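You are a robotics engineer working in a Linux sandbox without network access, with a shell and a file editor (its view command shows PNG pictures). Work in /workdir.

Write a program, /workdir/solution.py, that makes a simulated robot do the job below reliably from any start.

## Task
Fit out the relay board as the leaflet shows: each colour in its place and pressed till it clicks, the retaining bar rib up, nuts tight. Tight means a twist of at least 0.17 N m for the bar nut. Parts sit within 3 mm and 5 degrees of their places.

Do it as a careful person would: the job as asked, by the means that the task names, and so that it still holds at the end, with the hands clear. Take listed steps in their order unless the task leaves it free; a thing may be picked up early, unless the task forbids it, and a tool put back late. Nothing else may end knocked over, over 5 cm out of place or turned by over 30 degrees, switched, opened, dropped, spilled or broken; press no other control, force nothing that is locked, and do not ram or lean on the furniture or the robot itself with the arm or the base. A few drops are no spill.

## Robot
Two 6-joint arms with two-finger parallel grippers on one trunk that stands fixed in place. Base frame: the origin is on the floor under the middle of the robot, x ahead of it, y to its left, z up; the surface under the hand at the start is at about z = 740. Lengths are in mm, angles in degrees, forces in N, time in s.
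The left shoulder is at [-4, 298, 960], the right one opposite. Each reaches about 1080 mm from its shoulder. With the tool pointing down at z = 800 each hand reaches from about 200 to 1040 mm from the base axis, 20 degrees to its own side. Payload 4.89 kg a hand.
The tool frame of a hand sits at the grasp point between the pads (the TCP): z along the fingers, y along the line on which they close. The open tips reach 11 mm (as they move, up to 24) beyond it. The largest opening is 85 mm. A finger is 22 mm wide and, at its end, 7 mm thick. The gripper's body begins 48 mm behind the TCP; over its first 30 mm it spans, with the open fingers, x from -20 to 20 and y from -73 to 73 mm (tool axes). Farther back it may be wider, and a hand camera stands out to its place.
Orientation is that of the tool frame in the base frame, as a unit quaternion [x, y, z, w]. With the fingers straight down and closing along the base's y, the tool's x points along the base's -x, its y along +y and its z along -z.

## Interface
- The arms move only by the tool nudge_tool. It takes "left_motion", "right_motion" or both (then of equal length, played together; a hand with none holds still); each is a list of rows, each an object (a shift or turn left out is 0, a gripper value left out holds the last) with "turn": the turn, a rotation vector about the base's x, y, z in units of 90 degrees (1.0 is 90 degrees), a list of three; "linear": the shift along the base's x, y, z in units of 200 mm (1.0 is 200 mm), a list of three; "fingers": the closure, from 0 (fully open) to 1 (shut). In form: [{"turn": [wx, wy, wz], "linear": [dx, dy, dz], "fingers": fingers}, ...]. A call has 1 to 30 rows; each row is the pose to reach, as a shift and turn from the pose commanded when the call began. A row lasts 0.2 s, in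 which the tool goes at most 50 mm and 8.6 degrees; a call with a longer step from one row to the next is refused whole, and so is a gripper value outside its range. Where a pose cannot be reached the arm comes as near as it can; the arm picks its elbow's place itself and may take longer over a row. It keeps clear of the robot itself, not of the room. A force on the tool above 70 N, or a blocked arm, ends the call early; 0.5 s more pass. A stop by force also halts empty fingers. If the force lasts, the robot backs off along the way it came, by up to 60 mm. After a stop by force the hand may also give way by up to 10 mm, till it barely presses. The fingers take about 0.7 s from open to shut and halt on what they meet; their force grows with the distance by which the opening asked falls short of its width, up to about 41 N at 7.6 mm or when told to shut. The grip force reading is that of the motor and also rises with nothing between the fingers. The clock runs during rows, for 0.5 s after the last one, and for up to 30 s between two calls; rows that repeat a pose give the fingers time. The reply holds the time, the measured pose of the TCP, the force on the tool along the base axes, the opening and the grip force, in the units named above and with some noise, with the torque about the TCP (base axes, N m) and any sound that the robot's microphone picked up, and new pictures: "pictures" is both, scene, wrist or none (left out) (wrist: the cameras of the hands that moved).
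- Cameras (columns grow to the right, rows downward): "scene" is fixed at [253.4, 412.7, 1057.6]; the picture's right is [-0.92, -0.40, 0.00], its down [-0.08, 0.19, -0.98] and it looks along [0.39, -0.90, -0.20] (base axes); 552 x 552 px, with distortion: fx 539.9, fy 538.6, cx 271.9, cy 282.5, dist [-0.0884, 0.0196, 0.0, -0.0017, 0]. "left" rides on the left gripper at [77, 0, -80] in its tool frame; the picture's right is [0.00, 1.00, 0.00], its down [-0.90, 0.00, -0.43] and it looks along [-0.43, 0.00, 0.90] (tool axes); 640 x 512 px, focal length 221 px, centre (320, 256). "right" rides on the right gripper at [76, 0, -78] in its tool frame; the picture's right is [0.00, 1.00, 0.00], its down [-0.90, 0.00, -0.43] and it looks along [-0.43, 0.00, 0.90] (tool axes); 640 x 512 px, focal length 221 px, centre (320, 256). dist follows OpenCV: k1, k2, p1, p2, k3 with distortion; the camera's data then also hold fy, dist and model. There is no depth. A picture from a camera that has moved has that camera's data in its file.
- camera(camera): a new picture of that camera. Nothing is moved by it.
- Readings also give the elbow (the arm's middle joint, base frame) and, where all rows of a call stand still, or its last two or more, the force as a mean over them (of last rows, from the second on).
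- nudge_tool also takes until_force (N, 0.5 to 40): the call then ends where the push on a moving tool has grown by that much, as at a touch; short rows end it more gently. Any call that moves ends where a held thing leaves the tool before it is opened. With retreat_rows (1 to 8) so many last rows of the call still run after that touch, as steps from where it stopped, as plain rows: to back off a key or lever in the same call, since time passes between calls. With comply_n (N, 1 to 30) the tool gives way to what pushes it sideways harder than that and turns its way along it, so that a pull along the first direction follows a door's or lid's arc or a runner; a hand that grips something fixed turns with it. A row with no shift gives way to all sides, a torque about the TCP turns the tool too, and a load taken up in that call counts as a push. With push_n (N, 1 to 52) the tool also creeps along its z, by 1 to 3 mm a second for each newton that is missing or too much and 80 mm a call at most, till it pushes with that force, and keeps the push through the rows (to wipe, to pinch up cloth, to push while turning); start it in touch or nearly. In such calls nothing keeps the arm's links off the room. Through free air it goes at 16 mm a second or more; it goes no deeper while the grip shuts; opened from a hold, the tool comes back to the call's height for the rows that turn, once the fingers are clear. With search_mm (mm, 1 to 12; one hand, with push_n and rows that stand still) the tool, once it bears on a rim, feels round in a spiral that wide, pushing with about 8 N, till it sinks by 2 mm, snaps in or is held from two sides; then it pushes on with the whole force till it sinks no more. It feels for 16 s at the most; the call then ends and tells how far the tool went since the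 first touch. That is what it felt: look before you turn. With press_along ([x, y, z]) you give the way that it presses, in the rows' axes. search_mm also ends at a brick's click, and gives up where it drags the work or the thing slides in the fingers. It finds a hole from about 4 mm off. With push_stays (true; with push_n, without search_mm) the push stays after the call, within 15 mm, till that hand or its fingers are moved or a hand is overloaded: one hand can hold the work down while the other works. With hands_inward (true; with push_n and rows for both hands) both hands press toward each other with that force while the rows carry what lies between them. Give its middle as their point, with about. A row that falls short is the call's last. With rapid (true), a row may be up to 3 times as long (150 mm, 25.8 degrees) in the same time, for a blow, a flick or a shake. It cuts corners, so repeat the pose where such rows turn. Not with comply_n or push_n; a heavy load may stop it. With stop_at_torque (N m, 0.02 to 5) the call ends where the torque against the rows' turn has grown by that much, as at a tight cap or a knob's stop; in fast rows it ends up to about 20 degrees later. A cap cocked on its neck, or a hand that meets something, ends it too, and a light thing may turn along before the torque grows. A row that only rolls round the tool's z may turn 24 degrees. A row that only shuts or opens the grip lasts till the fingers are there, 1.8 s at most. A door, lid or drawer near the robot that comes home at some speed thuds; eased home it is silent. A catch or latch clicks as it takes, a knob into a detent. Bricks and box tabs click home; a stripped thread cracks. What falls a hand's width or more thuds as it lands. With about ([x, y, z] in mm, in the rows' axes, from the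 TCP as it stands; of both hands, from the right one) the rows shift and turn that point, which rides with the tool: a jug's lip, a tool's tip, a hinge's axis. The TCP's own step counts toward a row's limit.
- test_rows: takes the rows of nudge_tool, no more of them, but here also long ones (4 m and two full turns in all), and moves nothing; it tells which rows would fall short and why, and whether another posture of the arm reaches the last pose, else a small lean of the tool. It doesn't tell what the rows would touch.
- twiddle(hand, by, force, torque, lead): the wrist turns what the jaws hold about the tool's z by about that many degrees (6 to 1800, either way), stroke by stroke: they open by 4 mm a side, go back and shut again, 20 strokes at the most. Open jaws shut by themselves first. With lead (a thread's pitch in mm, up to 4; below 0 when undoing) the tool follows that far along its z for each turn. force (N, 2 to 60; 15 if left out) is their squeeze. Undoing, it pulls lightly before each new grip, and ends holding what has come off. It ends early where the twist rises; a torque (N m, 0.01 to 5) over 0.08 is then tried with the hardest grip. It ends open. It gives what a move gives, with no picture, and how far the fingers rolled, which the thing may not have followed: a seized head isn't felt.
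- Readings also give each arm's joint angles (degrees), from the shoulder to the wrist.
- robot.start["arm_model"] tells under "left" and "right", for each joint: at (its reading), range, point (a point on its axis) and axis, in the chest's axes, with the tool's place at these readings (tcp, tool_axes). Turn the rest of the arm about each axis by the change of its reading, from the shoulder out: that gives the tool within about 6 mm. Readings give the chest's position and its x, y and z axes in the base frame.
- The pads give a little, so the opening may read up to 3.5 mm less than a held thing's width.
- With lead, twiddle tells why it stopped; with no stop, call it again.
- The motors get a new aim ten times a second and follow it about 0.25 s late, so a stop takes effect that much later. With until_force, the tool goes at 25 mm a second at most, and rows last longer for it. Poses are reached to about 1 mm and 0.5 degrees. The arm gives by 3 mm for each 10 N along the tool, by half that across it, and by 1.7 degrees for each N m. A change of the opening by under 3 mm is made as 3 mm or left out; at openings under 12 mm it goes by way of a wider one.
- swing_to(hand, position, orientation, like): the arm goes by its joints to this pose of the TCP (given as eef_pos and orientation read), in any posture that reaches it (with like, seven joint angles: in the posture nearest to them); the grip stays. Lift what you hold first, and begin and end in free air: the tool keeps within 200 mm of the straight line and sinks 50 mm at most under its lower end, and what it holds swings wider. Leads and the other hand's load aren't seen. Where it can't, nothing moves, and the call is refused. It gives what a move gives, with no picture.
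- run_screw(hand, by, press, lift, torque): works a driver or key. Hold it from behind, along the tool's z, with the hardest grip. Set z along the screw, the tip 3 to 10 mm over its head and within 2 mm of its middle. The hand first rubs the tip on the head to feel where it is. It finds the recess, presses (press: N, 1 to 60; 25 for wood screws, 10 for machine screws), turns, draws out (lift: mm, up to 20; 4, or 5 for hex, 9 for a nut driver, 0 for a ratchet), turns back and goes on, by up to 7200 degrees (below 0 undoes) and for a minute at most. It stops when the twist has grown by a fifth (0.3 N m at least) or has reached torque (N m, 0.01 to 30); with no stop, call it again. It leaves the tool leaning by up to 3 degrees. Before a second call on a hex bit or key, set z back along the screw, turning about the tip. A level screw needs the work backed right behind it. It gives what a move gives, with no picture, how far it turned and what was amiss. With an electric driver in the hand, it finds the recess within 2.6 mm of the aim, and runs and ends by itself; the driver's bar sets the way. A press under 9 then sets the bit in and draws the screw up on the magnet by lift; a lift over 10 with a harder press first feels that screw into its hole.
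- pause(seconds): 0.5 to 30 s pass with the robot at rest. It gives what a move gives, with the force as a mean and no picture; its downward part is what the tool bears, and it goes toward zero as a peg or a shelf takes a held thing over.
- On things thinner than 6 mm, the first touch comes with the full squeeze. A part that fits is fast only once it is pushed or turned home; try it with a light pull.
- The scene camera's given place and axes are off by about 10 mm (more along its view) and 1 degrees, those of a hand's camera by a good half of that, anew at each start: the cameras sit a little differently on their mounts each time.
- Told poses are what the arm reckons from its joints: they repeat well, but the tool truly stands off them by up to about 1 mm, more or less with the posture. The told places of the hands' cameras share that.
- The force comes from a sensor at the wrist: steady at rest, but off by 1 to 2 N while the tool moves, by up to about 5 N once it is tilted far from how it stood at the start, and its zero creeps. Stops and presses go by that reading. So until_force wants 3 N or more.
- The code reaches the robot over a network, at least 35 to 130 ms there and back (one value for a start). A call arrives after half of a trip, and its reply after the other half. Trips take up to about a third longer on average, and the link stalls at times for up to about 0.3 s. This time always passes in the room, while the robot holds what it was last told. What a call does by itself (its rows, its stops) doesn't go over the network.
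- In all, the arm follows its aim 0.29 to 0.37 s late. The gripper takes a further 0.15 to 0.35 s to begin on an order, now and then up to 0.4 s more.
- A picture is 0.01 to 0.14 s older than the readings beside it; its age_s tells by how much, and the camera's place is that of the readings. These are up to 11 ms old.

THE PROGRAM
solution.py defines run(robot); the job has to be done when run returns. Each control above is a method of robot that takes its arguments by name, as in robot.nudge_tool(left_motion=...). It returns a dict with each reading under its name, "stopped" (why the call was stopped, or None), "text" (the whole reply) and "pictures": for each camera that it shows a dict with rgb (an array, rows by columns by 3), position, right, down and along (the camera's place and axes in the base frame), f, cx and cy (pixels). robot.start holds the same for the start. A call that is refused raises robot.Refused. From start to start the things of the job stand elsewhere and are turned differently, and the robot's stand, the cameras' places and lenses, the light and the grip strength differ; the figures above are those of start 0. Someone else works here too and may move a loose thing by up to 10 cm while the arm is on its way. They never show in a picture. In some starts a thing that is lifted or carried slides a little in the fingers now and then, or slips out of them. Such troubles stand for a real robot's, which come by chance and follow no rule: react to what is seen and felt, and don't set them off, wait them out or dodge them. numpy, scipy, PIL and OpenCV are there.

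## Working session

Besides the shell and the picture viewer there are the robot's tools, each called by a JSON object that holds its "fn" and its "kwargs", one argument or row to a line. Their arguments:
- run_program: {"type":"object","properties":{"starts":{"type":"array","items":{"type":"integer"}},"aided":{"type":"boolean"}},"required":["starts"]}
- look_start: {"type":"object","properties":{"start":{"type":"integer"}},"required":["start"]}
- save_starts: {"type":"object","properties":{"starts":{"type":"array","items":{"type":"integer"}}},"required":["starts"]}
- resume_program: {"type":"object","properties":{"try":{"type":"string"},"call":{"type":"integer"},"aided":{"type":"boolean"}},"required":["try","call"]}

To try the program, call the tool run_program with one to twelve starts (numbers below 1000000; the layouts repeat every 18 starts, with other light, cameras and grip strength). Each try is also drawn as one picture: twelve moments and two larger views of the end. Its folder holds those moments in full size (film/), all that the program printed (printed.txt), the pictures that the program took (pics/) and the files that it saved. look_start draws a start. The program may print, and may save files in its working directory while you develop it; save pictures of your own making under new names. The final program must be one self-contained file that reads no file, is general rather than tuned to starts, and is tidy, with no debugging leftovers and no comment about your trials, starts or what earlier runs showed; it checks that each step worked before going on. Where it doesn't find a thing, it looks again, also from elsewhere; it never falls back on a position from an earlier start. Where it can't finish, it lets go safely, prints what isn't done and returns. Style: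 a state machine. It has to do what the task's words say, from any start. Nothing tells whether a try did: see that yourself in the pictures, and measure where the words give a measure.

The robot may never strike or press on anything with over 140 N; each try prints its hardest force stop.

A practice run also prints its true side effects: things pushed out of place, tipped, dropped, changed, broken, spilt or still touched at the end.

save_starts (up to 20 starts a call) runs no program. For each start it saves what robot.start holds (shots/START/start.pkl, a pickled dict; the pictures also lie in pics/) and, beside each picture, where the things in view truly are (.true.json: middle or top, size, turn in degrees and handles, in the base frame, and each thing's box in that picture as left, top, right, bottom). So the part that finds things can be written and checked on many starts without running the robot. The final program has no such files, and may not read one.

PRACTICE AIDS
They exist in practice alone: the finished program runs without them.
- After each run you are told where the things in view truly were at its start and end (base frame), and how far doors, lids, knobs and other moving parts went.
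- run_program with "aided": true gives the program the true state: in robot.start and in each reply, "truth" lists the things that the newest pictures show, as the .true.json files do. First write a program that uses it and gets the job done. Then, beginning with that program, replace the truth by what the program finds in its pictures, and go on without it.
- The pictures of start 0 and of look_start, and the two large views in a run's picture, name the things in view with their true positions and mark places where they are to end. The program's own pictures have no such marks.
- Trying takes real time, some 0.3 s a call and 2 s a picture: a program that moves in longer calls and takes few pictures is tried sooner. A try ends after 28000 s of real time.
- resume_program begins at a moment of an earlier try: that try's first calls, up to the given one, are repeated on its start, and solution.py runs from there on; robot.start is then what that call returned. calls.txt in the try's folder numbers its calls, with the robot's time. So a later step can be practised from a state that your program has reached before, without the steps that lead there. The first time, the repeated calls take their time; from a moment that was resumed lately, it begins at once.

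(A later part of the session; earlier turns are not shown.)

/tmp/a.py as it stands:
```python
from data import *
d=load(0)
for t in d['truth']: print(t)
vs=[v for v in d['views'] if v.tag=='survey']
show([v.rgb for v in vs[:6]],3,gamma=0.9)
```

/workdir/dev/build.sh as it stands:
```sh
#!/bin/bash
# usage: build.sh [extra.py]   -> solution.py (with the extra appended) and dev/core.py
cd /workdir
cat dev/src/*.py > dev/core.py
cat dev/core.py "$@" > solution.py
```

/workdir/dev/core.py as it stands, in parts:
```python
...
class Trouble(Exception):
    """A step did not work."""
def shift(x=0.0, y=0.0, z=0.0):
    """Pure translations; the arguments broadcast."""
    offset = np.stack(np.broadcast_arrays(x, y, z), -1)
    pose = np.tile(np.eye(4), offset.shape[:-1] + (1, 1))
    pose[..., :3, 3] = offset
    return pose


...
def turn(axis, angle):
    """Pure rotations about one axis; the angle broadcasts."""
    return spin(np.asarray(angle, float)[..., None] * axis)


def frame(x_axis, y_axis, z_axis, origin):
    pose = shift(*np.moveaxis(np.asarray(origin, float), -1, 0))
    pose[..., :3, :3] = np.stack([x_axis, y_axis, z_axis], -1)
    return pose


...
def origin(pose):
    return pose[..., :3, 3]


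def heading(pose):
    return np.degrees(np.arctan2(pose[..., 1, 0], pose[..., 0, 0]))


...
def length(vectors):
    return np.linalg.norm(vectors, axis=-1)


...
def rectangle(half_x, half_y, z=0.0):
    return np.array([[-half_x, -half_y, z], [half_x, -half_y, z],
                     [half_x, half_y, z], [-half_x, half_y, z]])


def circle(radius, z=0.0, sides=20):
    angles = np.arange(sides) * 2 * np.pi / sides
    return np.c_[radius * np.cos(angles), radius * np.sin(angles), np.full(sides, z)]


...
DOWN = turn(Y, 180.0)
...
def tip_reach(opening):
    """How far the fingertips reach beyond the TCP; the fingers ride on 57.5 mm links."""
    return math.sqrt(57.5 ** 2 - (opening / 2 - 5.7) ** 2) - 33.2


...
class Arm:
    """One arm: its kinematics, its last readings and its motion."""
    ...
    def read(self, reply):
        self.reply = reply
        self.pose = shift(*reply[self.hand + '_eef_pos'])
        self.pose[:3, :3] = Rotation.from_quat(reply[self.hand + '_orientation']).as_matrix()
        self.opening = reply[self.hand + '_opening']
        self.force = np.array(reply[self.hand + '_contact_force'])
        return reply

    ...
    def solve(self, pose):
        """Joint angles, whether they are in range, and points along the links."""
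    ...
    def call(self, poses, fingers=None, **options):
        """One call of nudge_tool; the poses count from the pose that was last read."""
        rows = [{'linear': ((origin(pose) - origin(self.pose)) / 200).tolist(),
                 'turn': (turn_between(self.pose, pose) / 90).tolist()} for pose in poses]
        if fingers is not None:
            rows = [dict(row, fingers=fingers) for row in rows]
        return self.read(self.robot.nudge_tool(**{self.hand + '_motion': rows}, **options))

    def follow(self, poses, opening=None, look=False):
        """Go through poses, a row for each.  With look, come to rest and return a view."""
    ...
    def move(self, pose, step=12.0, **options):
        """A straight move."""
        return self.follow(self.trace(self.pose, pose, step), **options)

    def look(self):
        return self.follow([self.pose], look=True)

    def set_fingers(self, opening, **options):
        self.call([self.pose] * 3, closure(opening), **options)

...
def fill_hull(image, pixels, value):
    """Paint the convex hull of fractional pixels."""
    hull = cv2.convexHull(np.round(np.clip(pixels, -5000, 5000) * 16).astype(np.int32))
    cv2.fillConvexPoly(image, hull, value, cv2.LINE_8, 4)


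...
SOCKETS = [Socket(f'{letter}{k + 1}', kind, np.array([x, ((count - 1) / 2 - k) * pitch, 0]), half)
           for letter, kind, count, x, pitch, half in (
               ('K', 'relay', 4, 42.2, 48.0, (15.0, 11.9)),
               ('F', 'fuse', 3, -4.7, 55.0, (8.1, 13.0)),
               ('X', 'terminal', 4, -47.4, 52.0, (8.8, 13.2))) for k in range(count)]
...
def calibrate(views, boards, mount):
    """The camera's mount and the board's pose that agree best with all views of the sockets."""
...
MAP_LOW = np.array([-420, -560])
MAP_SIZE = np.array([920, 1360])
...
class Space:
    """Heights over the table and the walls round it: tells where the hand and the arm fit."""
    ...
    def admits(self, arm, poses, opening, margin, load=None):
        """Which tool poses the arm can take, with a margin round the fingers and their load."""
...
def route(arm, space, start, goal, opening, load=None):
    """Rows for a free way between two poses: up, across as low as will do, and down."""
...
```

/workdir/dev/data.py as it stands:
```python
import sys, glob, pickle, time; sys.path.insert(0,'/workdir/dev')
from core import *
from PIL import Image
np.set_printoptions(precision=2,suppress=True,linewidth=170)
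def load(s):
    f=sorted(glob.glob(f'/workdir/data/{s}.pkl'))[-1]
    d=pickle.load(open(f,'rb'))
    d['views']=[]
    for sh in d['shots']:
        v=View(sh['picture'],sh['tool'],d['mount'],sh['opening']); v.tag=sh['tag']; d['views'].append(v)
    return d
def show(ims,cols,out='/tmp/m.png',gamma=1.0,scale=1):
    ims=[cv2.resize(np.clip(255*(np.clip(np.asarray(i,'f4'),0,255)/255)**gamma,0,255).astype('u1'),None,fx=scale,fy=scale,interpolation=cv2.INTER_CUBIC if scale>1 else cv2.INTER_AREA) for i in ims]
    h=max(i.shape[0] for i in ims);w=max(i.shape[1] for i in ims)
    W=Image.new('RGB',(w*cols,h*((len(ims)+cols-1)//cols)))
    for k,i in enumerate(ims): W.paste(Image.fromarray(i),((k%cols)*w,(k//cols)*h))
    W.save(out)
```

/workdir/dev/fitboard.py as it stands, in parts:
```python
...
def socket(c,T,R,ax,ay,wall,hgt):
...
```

View /tmp/m.png

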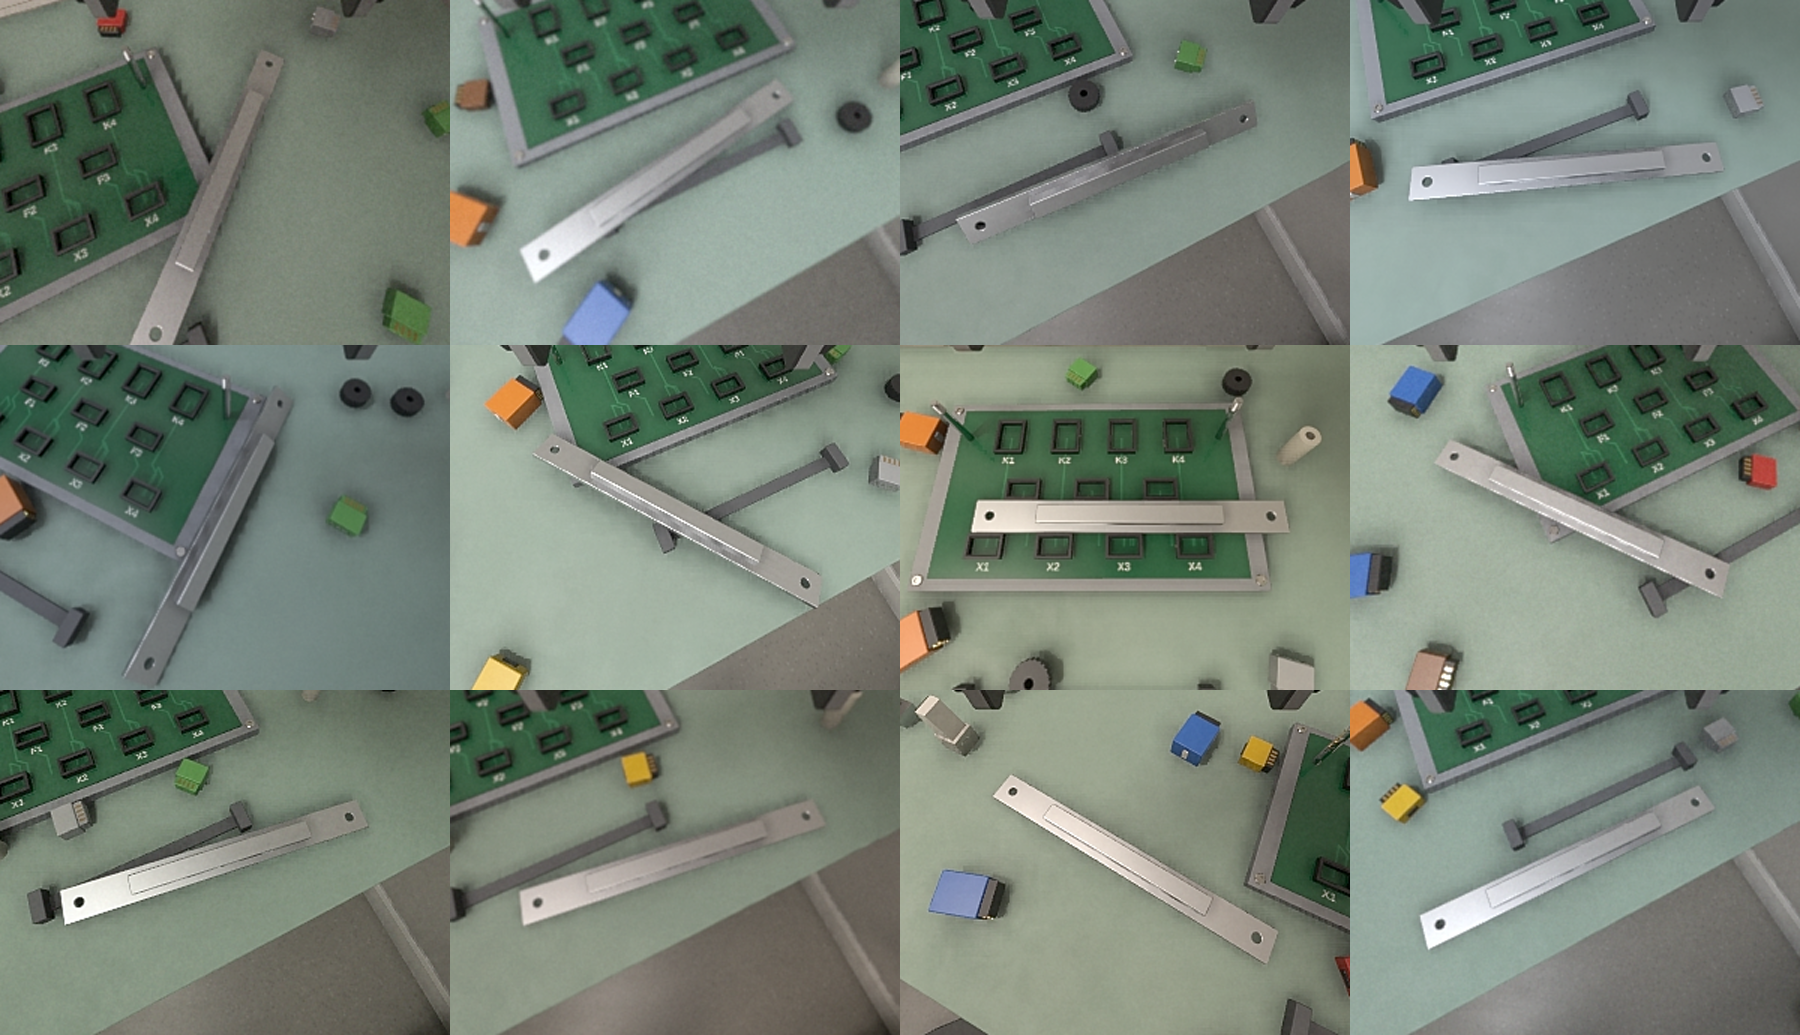

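```bash
cd /workdir; echo $PYTHONPATH; cat > dev/py <<'E'
#!/bin/bash
PYTHONPATH=/workdir/dev:$PYTHONPATH exec python3 "$@"
E
chmod +x dev/py; dev/py /tmp/a.py
```

```text
{'name': 'red fuse plug', 'centre': [480.0, -373.0, 746.0], 'size': [25.0, 13.0, 27.0], 'yaw': -13.0, 'tilt': 90, 'foot_top_z': [740.0, 753.0]}
{'name': 'pillar', 'centre': [488.0, -441.0, 762.0], 'size': [16.0, 16.0, 45.0], 'yaw': -31.0, 'tilt': 0, 'foot_top_z': [740.0, 785.0]}
{'name': 'green terminal block', 'centre': [634.0, -553.0, 748.0], 'size': [23.0, 16.0, 24.0], 'yaw': -139.0, 'tilt': 90, 'foot_top_z': [740.0, 756.0]}
{'name': 'green terminal block', 'centre': [608.0, -706.0, 748.0], 'size': [23.0, 16.0, 24.0], 'yaw': -91.0, 'tilt': 90, 'foot_top_z': [740.0, 756.0]}
{'name': 'green terminal block', 'centre': [665.0, -604.0, 748.0], 'size': [23.0, 16.0, 24.0], 'yaw': 54.0, 'tilt': 90, 'foot_top_z': [740.0, 756.0]}
{'name': 'grey terminal block', 'centre': [714.0, -521.0, 748.0], 'size': [23.0, 16.0, 24.0], 'yaw': 95.0, 'tilt': 90, 'foot_top_z': [740.0, 756.0]}
{'name': 'bar nut', 'centre': [787.0, -538.0, 748.0], 'size': [25.0, 25.0, 16.0], 'yaw': -151.0, 'tilt': 0, 'foot_top_z': [740.0, 756.0]}
{'name': 'bar nut', 'centre': [828.0, -488.0, 748.0], 'size': [25.0, 25.0, 16.0], 'yaw': -149.0, 'tilt': 0, 'foot_top_z': [740.0, 756.0]}
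{'name': 'yellow fuse plug', 'centre': [819.0, -399.0, 746.0], 'size': [25.0, 13.0, 27.0], 'yaw': -30.0, 'tilt': 90, 'foot_top_z': [740.0, 753.0]}
{'name': 'pillar', 'centre': [787.0, -343.0, 762.0], 'size': [16.0, 16.0, 45.0], 'yaw': -14.0, 'tilt': 0, 'foot_top_z': [740.0, 785.0]}
{'name': 'blue relay', 'centre': [829.0, -233.0, 750.0], 'size': [21.0, 28.0, 41.0], 'yaw': 47.0, 'tilt': 90, 'foot_top_z': [740.0, 761.0]}
{'name': 'brown fuse plug', 'centre': [739.0, -171.0, 746.0], 'size': [25.0, 13.0, 27.0], 'yaw': -100.0, 'tilt': 90, 'foot_top_z': [740.0, 753.0]}
{'name': 'blue relay', 'centre': [612.0, -106.0, 750.0], 'size': [21.0, 28.0, 41.0], 'yaw': -140.0, 'tilt': 90, 'foot_top_z': [740.0, 761.0]}
{'name': 'orange relay', 'centre': [567.0, -181.0, 750.0], 'size': [21.0, 28.0, 41.0], 'yaw': 43.0, 'tilt': 90, 'foot_top_z': [740.0, 761.0]}
{'name': 'orange relay', 'centre': [485.0, -123.0, 750.0], 'size': [21.0, 28.0, 41.0], 'yaw': -95.0, 'tilt': 90, 'foot_top_z': [740.0, 761.0]}
{'name': 'retaining bar', 'centre': [535.0, -360.0, 761.0], 'size': [240.0, 24.0, 14.0], 'yaw': -90.0, 'tilt': 0, 'foot_top_z': [754.0, 768.0]}
```

View /tmp/m.png

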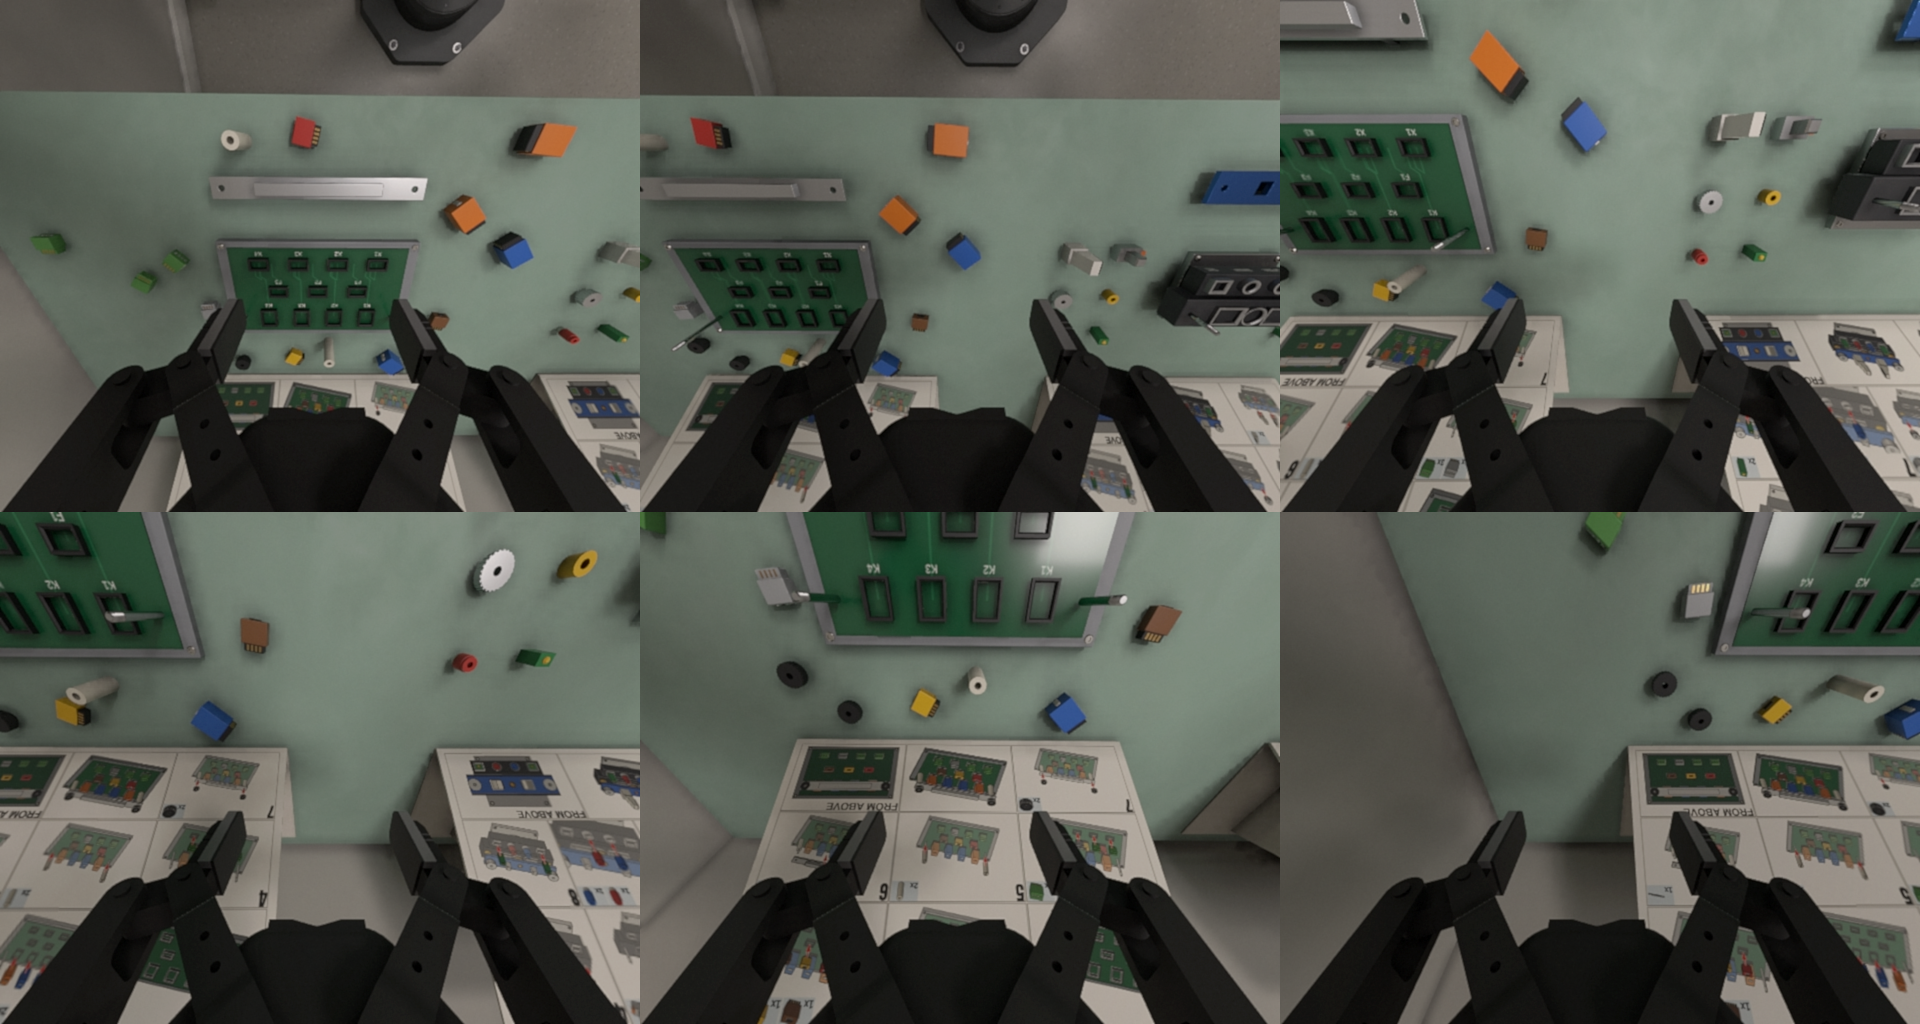

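```bash
cd /workdir; cat > /tmp/a.py <<'E'
from data import *
import collections
ims=[]
for s in range(18):
    d=load(s)
    print(s, d['hand'], sorted(collections.Counter(t['name'] for t in d['truth']).items())==sorted(collections.Counter(t['name'] for t in load(0)['truth']).items()), [v.tag for v in d['views']].count('leaflet'))
    v=[v for v in d['views'] if v.tag=='leaflet']
    if not v: continue
    v=v[0]
    ims.append(v.rgb[::-1,::-1][200:,120:520])
show(ims[:18],5,gamma=0.7)
E
dev/py /tmp/a.py
```

```text
0 right True 1
1 right True 1
2 left True 1
3 right True 1
4 right True 1
5 right True 1
6 right True 1
7 right True 1
8 right True 1
9 right True 1
10 right True 1
11 right True 1
12 right True 1
13 right True 1
14 right True 1
15 right True 1
16 right True 1
17 right True 1
```

View /tmp/m.png

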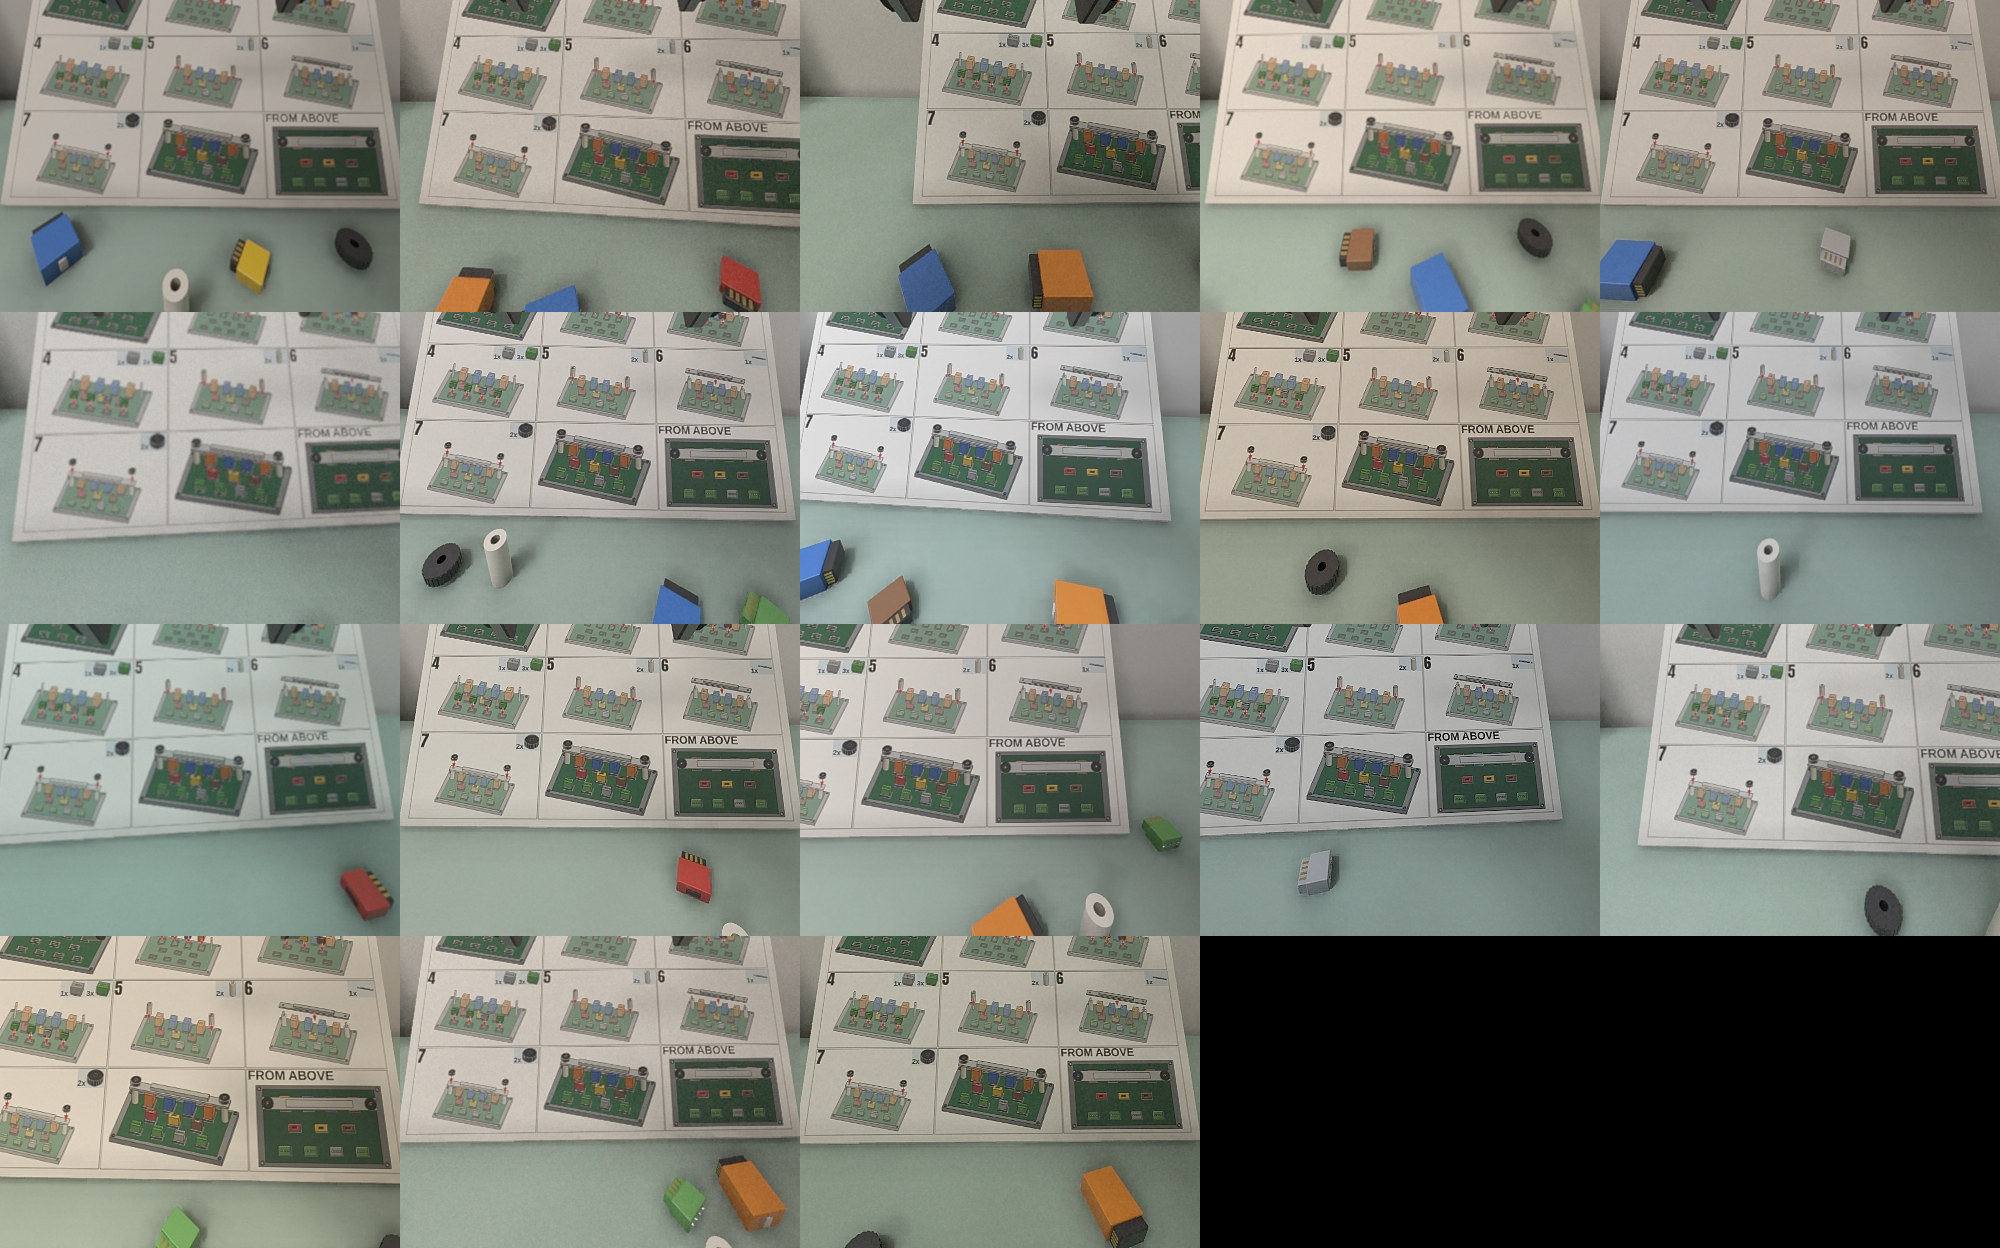

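```bash
cd /workdir; cat > /tmp/a.py <<'E'
from data import *
d=load(0)
vs=[v for v in d['views'] if v.tag in('board','survey')]
m,b,e=calibrate(vs,[d['board']]*len(vs),d['mount'])
print(repr(m.round(5).tolist())); print(origin(b),heading(b),e)
for t in d['truth']: print(t['name'],t['centre'],t['yaw'])
E
dev/py /tmp/a.py; ls runs; cat runs/007*/calls.txt | head -20
```

```text
[[0.00351, -0.90069, -0.43442, 85.02817], [1.0, 0.0025, 0.00284, 0.83847], [-0.00141, -0.43443, 0.9007, -90.57286], [0.0, 0.0, 0.0, 1.0]]
[ 679.29 -360.82  751.97] -0.04291700214460338 0.30047823746468794
red fuse plug [480.0, -373.0, 746.0] -13.0
pillar [488.0, -441.0, 762.0] -31.0
green terminal block [634.0, -553.0, 748.0] -139.0
green terminal block [608.0, -706.0, 748.0] -91.0
green terminal block [665.0, -604.0, 748.0] 54.0
grey terminal block [714.0, -521.0, 748.0] 95.0
bar nut [787.0, -538.0, 748.0] -151.0
bar nut [828.0, -488.0, 748.0] -149.0
yellow fuse plug [819.0, -399.0, 746.0] -30.0
pillar [787.0, -343.0, 762.0] -14.0
blue relay [829.0, -233.0, 750.0] 47.0
brown fuse plug [739.0, -171.0, 746.0] -100.0
blue relay [612.0, -106.0, 750.0] -140.0
orange relay [567.0, -181.0, 750.0] 43.0
orange relay [485.0, -123.0, 750.0] -95.0
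retaining bar [535.0, -360.0, 761.0] -90.0
002_start1
003_start0
004_start0
006_start0
007_start0
008_start15
008_start2
008_start7
009_start0
009_start1
009_start10
009_start11
009_start12
009_start13
009_start3
009_start4
009_start5
009_start6
009_start8
009_start9
010_start14
010_start16
010_start17
1 3.1 s nudge_tool
2 5.5 s nudge_tool
3 6.7 s nudge_tool
4 7.8 s pause
5 8.8 s pause
6 9.9 s pause
7 10.9 s pause
8 12.8 s nudge_tool
9 13.8 s nudge_tool
10 15.9 s nudge_tool
11 16.9 s nudge_tool
12 19.0 s nudge_tool
13 20.0 s nudge_tool
14 22.3 s nudge_tool
15 23.3 s nudge_tool
16 25.4 s nudge_tool
17 26.5 s nudge_tool
18 28.5 s nudge_tool
19 29.6 s nudge_tool
20 33.0 s nudge_tool
```

```bash
cd /workdir; cat > dev/exp_common.py <<'E'

import pickle
MOUNT=np.array([[0.00351, -0.90069, -0.43442, 85.02817], [1.0, 0.0025, 0.00284, 0.83847], [-0.00141, -0.43443, 0.9007, -90.57286], [0.0, 0.0, 0.0, 1.0]])
BOARD=shift(679.29,-360.82,754)@turn(Z,-0.04)
THINGS=dict(red=(480,-373,13),p1=(488,-441,45),g1=(634,-553,16),g2=(608,-706,16),g3=(665,-604,16),grey=(714,-521,16),n1=(787,-538,16),n2=(828,-488,16),yellow=(819,-399,13),p2=(787,-343,45),b1=(829,-233,21),brown=(739,-171,13),b2=(612,-106,21),o1=(567,-181,21),o2=(485,-123,21))
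def mkspace(skip=()):
    H=np.zeros(MAP_SIZE,np.float32)
    x=np.arange(MAP_SIZE[0])+MAP_LOW[0]
    H[:]=np.clip((x-170)*1.6,0,240)[:,None]
    def paint(pts,h):
        m=np.zeros(MAP_SIZE,np.uint8); fill_hull(m,(pts[:,:2]-MAP_LOW)[:,::-1],1); H[m>0]=np.maximum(H[m>0],h)
    paint(rectangle(77,130),60); paint(rectangle(12,120)+[-145,0,0],28); paint(rectangle(150,300)+[30,660,0],80)
    for k,(a,b,h) in THINGS.items():
        if k not in skip: paint(circle(22 if h==21 else 15)+[a-679.3,b+360.8,0],h)
    return Space(BOARD@shift(z=-14),H,(480,-435,2000))
class Exp:
    def __init__(s,robot):
        np.set_printoptions(precision=2, suppress=True, linewidth=150)
        s.arm=Arm(robot,'right'); s.arm.mount=MOUNT; s.shots=[]; s.robot=robot
    def snap(s,tag):
        v=s.arm.look(); s.shots.append(dict(tag=tag,picture=s.arm.reply['pictures']['right'],tool=v.tool,opening=v.opening))
        pickle.dump(s.shots,open('shots.pkl','wb'))
    def go(s,pose,opening,skip=()):
        way=route(s.arm,mkspace(skip),s.arm.pose,pose,opening)
        if way is None: raise Trouble('no way')
        s.arm.follow(way)
    def say(s,tag):
        r=s.arm.reply
        print(tag,origin(s.arm.pose),s.arm.force,'open',s.arm.opening,'|',r['stopped'],'|',[l for l in r['text'].split('\n') if not l.startswith(('left_','right_','chest','clock'))])
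    def stand_up(s,name,plug_dir,size,zt,spot,t=30):
        arm=s.arm; a,b,h=THINGS[name]
        zax=-np.array([math.cos(math.radians(plug_dir)),math.sin(math.radians(plug_dir)),0])
        part=frame(Z,np.cross(zax,Z),zax,np.array([a,b,740+h/2])-zax*size[2]/2)
        T=math.radians(t); d=np.array([-math.cos(T),0,-math.sin(T)]); e=np.array([-math.sin(T),0,math.cos(T)])
        tip=np.array([-h/2+2+11*math.sin(T),0,zt])
        grip=frame(e,np.cross(d,e),d,tip-d*tip_reach(size[1]))
        pick=part@grip
        print(name,'pick joints',arm.solve(pick)[:2])
        op=size[1]+16
        arm.set_fingers(op)
        s.go(shift(z=40)@pick,op,[name]); s.snap(name+' above')
        arm.move(pick,5); s.say('at')
        arm.set_fingers(0); s.say('shut'); s.snap(name+' held')
        arm.move(shift(z=60)@pick); s.snap(name+' lifted')
        yaws=np.arange(0,360,15.); stands=shift(*spot,740)@turn(Z,yaws)
        ok=mkspace([name]).admits(arm,stands@grip,op,4)
        print('stand yaws',yaws[ok])
        k=np.flatnonzero(ok)[np.argmin(length(arm.solve(stands[ok]@grip)[0]-arm.solve(arm.pose)[0]))]
        print('yaw',yaws[k])
        s.go(shift(z=30)@stands[k]@grip,op,[name]); s.snap(name+' flipped')
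        arm.move(shift(z=4)@stands[k]@grip,6)
        arm.call(shift(z=-np.arange(1,15)*0.5)@arm.pose,until_force=3); s.say('touch'); print('nominal',origin(stands[k]@grip))
        arm.set_fingers(op); s.say('open'); s.snap(name+' released')
        arm.move(shift(z=50)@arm.pose)
        return stands[k]
    def fit(s,name,stand,size,tipz,socket,yaw):
        arm=s.arm; op=size[1]+16
        grips=[shift(z=tipz+tip_reach(size[1]))@turn(Z,a)@DOWN for a in (0,180)]
        grip=min(grips,key=lambda g:abs(arm.solve(stand@g)[0][5]))
        s.go(shift(z=60)@stand@grip,op,[name]); s.snap(name+' over stand')
        arm.move(stand@grip,6); arm.set_fingers(0); s.say('shut'); arm.move(shift(z=50)@arm.pose); s.snap(name+' upright in hand')
        goal=BOARD@shift(*socket.centre)@turn(Z,yaw)@shift(z=tipz+tip_reach(size[1]))@DOWN
        s.go(shift(z=50)@goal,op,[name]); s.snap(name+' over socket')
        arm.move(shift(z=9)@goal,6); print('goal',origin(goal))
        arm.call(shift(z=-np.arange(1,25)*0.5)@arm.pose,until_force=4); s.say('touch'); s.snap(name+' touch')
        arm.call([arm.pose]*5,push_n=30,search_mm=3); s.say('push'); s.snap(name+' pushed')
        arm.set_fingers(op); s.say('open'); arm.move(shift(z=60)@arm.pose); s.snap(name+' done')
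E
cat > /tmp/e1.py <<'E'
def run(robot):
    e=Exp(robot)
    idle=Arm(robot,'left'); idle.follow(route(idle,mkspace(),idle.pose,shift(380,420,1050)@DOWN,85)); e.arm.read(idle.reply)
    st=e.stand_up('o2',-95,(21,28,41),20,(500,-580))
    e.fit('o2',st,(21,28,41),20,SOCKETS[0],-90)
    st=e.stand_up('brown',-10,(13,25,27),14,(500,-580))
    e.fit('brown',st,(13,25,27),12,SOCKETS[6],0)
    st=e.stand_up('g2',-1,(16,23,24),13,(500,-580))
    e.fit('g2',st,(16,23,24),11,SOCKETS[7],0)
E
dev/build.sh dev/exp_common.py /tmp/e1.py
```

```text
(no output)
```

{"fn": "run_program", "kwargs": {
  "starts": [0]
}}

```text
start 0: the program ran to its end; ended at 207 s after 96 calls; force stops 0; side effects: none; picture: runs/011_start0/film.png
truly, at the start (base frame, mm): retaining bar middle [535.0, -360.0, 761.0], turned -90.0 degrees; pillar middle [488.0, -441.0, 762.0], turned -31.0 degrees; pillar middle [787.0, -343.0, 762.0], turned -14.0 degrees; orange relay middle [567.0, -181.0, 750.0], turned 43.0 degrees; blue relay middle [612.0, -106.0, 750.0], turned -140.0 degrees; blue relay middle [829.0, -233.0, 750.0], turned 47.0 degrees; orange relay middle [485.0, -123.0, 750.0], turned -95.0 degrees; red fuse plug middle [480.0, -373.0, 746.0], turned -13.0 degrees; yellow fuse plug middle [819.0, -399.0, 746.0], turned -30.0 degrees; brown fuse plug middle [739.0, -171.0, 746.0], turned -100.0 degrees; green terminal block middle [608.0, -706.0, 748.0], turned -91.0 degrees; green terminal block middle [634.0, -553.0, 748.0], turned -139.0 degrees; grey terminal block middle [714.0, -521.0, 748.0], turned 95.0 degrees; green terminal block middle [665.0, -604.0, 748.0], turned 54.0 degrees; bar nut middle [787.0, -538.0, 748.0], turned -151.0 degrees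; bar nut middle [828.0, -488.0, 748.0], turned -149.0 degrees
truly, at the end (base frame, mm): retaining bar middle [535.0, -360.0, 761.0], turned -90.0 degrees; pillar middle [488.0, -441.0, 762.0], turned -31.0 degrees; pillar middle [787.0, -343.0, 762.0], turned -14.0 degrees; orange relay middle [567.0, -181.0, 750.0], turned 43.0 degrees; blue relay middle [612.0, -106.0, 750.0], turned -140.0 degrees; blue relay middle [829.0, -233.0, 750.0], turned 47.0 degrees; orange relay middle [722.0, -289.0, 775.0], turned 90.0 degrees; red fuse plug middle [480.0, -373.0, 746.0], turned -13.0 degrees; yellow fuse plug middle [819.0, -399.0, 746.0], turned -30.0 degrees; brown fuse plug middle [675.0, -415.0, 768.0], turned -90.0 degrees; green terminal block middle [632.0, -282.0, 766.0], turned -89.0 degrees; green terminal block middle [634.0, -553.0, 748.0], turned -139.0 degrees; grey terminal block middle [714.0, -521.0, 748.0], turned 95.0 degrees; green terminal block middle [665.0, -604.0, 748.0], turned 54.0 degrees; bar nut middle [787.0, -538.0, 748.0], turned -151.0 degrees; bar nut middle [828.0, -488.0, 748.0], turned -149.0 degrees
p', 'stopped in row 5 (right hand): it sank and bears again, or is held from two sides; the commanded pose is now the measured one']
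open [ 677.3 -414.9  787.9] [ 0.1 -0.5  0.7] open 41.7 | None | ["right joints allow a turn about the tool's z of: [180.0, -160.0]"]
g2 pick joints (array([-49.89,  35.33, 123.04, 179.15,  67.87, -44.78]), np.True_)
at [ 595.2 -705.4  768.3] [0.4 0.9 0.1] open 38.7 | None | ["right joints allow a turn about the tool's z of: [220.0, -130.0]"]
shut [ 595.2 -705.5  768.3] [0.2 0.8 0.5] open 22.8 | None | ["right joints allow a turn about the tool's z of: [220.0, -130.0]"]
stand yaws [  0.  15. 120. 135. 195. 210. 345.]
yaw 15.0
touch [ 519.9 -574.8  764.6] [ 0.7 -1.2  1.3] open 22.8 | stopped in row 12 (right hand): the force on the tool changed by as much as was asked; the commanded pose now lies on the row's line, as far along as the tool got | ["right joints allow a turn about the tool's z of: [190.0, -150.0]", "stopped in row 12 (right hand): the force on the tool changed by as much as was asked; the commanded pose now lies on the row's line, as far along as the tool got"]
nominal [ 519.6  -574.75  765.  ]
open [ 519.9 -574.8  764.6] [ 0.5 -1.   1. ] open 39.6 | None | ["right joints allow a turn about the tool's z of: [190.0, -150.0]"]
shut [ 500.  -579.6  774.5] [-0.3  0.1  0.4] open 23.1 | None | ["right joints allow a turn about the tool's z of: [220.0, -120.0]"]
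goal [ 631.94 -282.79  789.01]
touch [ 631.8 -282.5  794.4] [0.4 0.2 1.4] open 22.8 | stopped in row 12 (right hand): the force on the tool changed by as much as was asked; the commanded pose now lies on the row's line, as far along as the tool got | ["right joints allow a turn about the tool's z of: [170.0, -170.0]", "stopped in row 12 (right hand): the force on the tool changed by as much as was asked; the commanded pose now lies on the row's line, as far along as the tool got"]
push [ 630.6 -282.4  788.3] [-0.2  0.3  5.3] open 22.8 | stopped in row 5 (right hand): it sank and bears again, or is held from two sides; the commanded pose is now the measured one | ["right joints allow a turn about the tool's z of: [170.0, -170.0]", 'the right tool went since the first touch: [-1.0, 0.1, -5.5]', 'heard: snap', 'stopped in row 5 (right hand): it sank and bears again, or is held from two sides; the commanded pose is now the measured one']
open [ 630.6 -282.4  788.3] [0.4 0.8 0.7] open 39.6 | None | ["right joints allow a turn about the tool's z of: [170.0, -170.0]"]
```

```bash
cd /workdir; grep -E "^(touch|push|goal|nominal|stand|shut)" runs/011_start0/printed.txt | sed -e 's/"right joints[^"]*",\?//' -e 's/; the commanded[^"|]*//g' | cut -c1-260; cat > /tmp/a.py <<'E'
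from data import *
import sys
sh=pickle.load(open(sys.argv[1],'rb'))
ims=[]
for s in sh:
    im=np.ascontiguousarray(s['picture']['rgb'][120:400,190:450])
    cv2.putText(im,s['tag'],(3,14),0,0.5,(255,255,255))
    ims.append(im)
show(ims,int(sys.argv[2]),gamma=0.75,scale=float(sys.argv[3]))
E
cp /tmp/a.py dev/shots.py; dev/py dev/shots.py runs/011_start0/shots.pkl 8 1.0001
```

```text
shut [ 486.8 -111.3  767.7] [0.3 0.6 0.5] open 27.9 | None | []
stand yaws [  0.  15.  60.  75. 120. 135. 195. 210. 345.]
touch [ 485.  -589.3  774.5] [0.7 1.  0. ] open 27.9 | stopped in row 5 (right hand): the force on the tool changed by as much as was asked| [ "stopped in row 5 (right hand): the force on the tool changed by as much as was asked"]
nominal [ 484.82 -588.76  771.85]
shut [ 499.8 -579.5  783.4] [-0.3  0.3  1.4] open 27.9 | None | []
goal [ 721.54 -288.85  797.7 ]
touch [ 721.7 -289.   806.1] [0.5 0.2 0.7] open 27.9 | stopped in row 6 (right hand): the force on the tool changed by as much as was asked| [ "stopped in row 6 (right hand): the force on the tool changed by as much as was asked"]
push [ 721.3 -287.1  799.1] [-0.1  0.   2.8] open 27.9 | stopped in row 5 (right hand): it sank and bears again, or is held from two sides| [ 'the right tool went since the first touch: [-0.4, 2.2, -6.9]', 'heard: snap', 'stopped in row 5 (right hand): it sank
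shut [ 726.7 -168.3  767.7] [ 0.4  1.1 -0.2] open 25.2 | None | []
stand yaws [  0.  15. 135. 195. 210. 345.]
touch [ 520.7 -574.   766.2] [ 0.6 -1.7  1.5] open 24.9 | stopped in row 10 (right hand): the force on the tool changed by as much as was asked| [ "stopped in row 10 (right hand): the force on the tool changed by as much as was asked"]
nominal [ 520.96 -574.38  765.95]
shut [ 500.2 -580.2  775.1] [-0.7 -0.1  1.1] open 24.9 | None | []
goal [ 674.55 -415.82  789.9 ]
touch [ 675.1 -415.2  796.7] [0.8 1.1 1.5] open 24.9 | stopped in row 9 (right hand): the force on the tool changed by as much as was asked| [ "stopped in row 9 (right hand): the force on the tool changed by as much as was asked"]
push [ 677.3 -414.7  788.8] [0.1 1.  5.1] open 24.9 | stopped in row 5 (right hand): it sank and bears again, or is held from two sides| [ 'the right tool went since the first touch: [2.2, 0.5, -6.0]', 'heard: snap', 'stopped in row 5 (right hand): it sank and
shut [ 595.2 -705.5  768.3] [0.2 0.8 0.5] open 22.8 | None | []
stand yaws [  0.  15. 120. 135. 195. 210. 345.]
touch [ 519.9 -574.8  764.6] [ 0.7 -1.2  1.3] open 22.8 | stopped in row 12 (right hand): the force on the tool changed by as much as was asked| [ "stopped in row 12 (right hand): the force on the tool changed by as much as was asked"]
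nominal [ 519.6  -574.75  765.  ]
shut [ 500.  -579.6  774.5] [-0.3  0.1  0.4] open 23.1 | None | []
goal [ 631.94 -282.79  789.01]
touch [ 631.8 -282.5  794.4] [0.4 0.2 1.4] open 22.8 | stopped in row 12 (right hand): the force on the tool changed by as much as was asked| [ "stopped in row 12 (right hand): the force on the tool changed by as much as was asked"]
push [ 630.6 -282.4  788.3] [-0.2  0.3  5.3] open 22.8 | stopped in row 5 (right hand): it sank and bears again, or is held from two sides| [ 'the right tool went since the first touch: [-1.0, 0.1, -5.5]', 'heard: snap', 'stopped in row 5 (right hand): it sank
```

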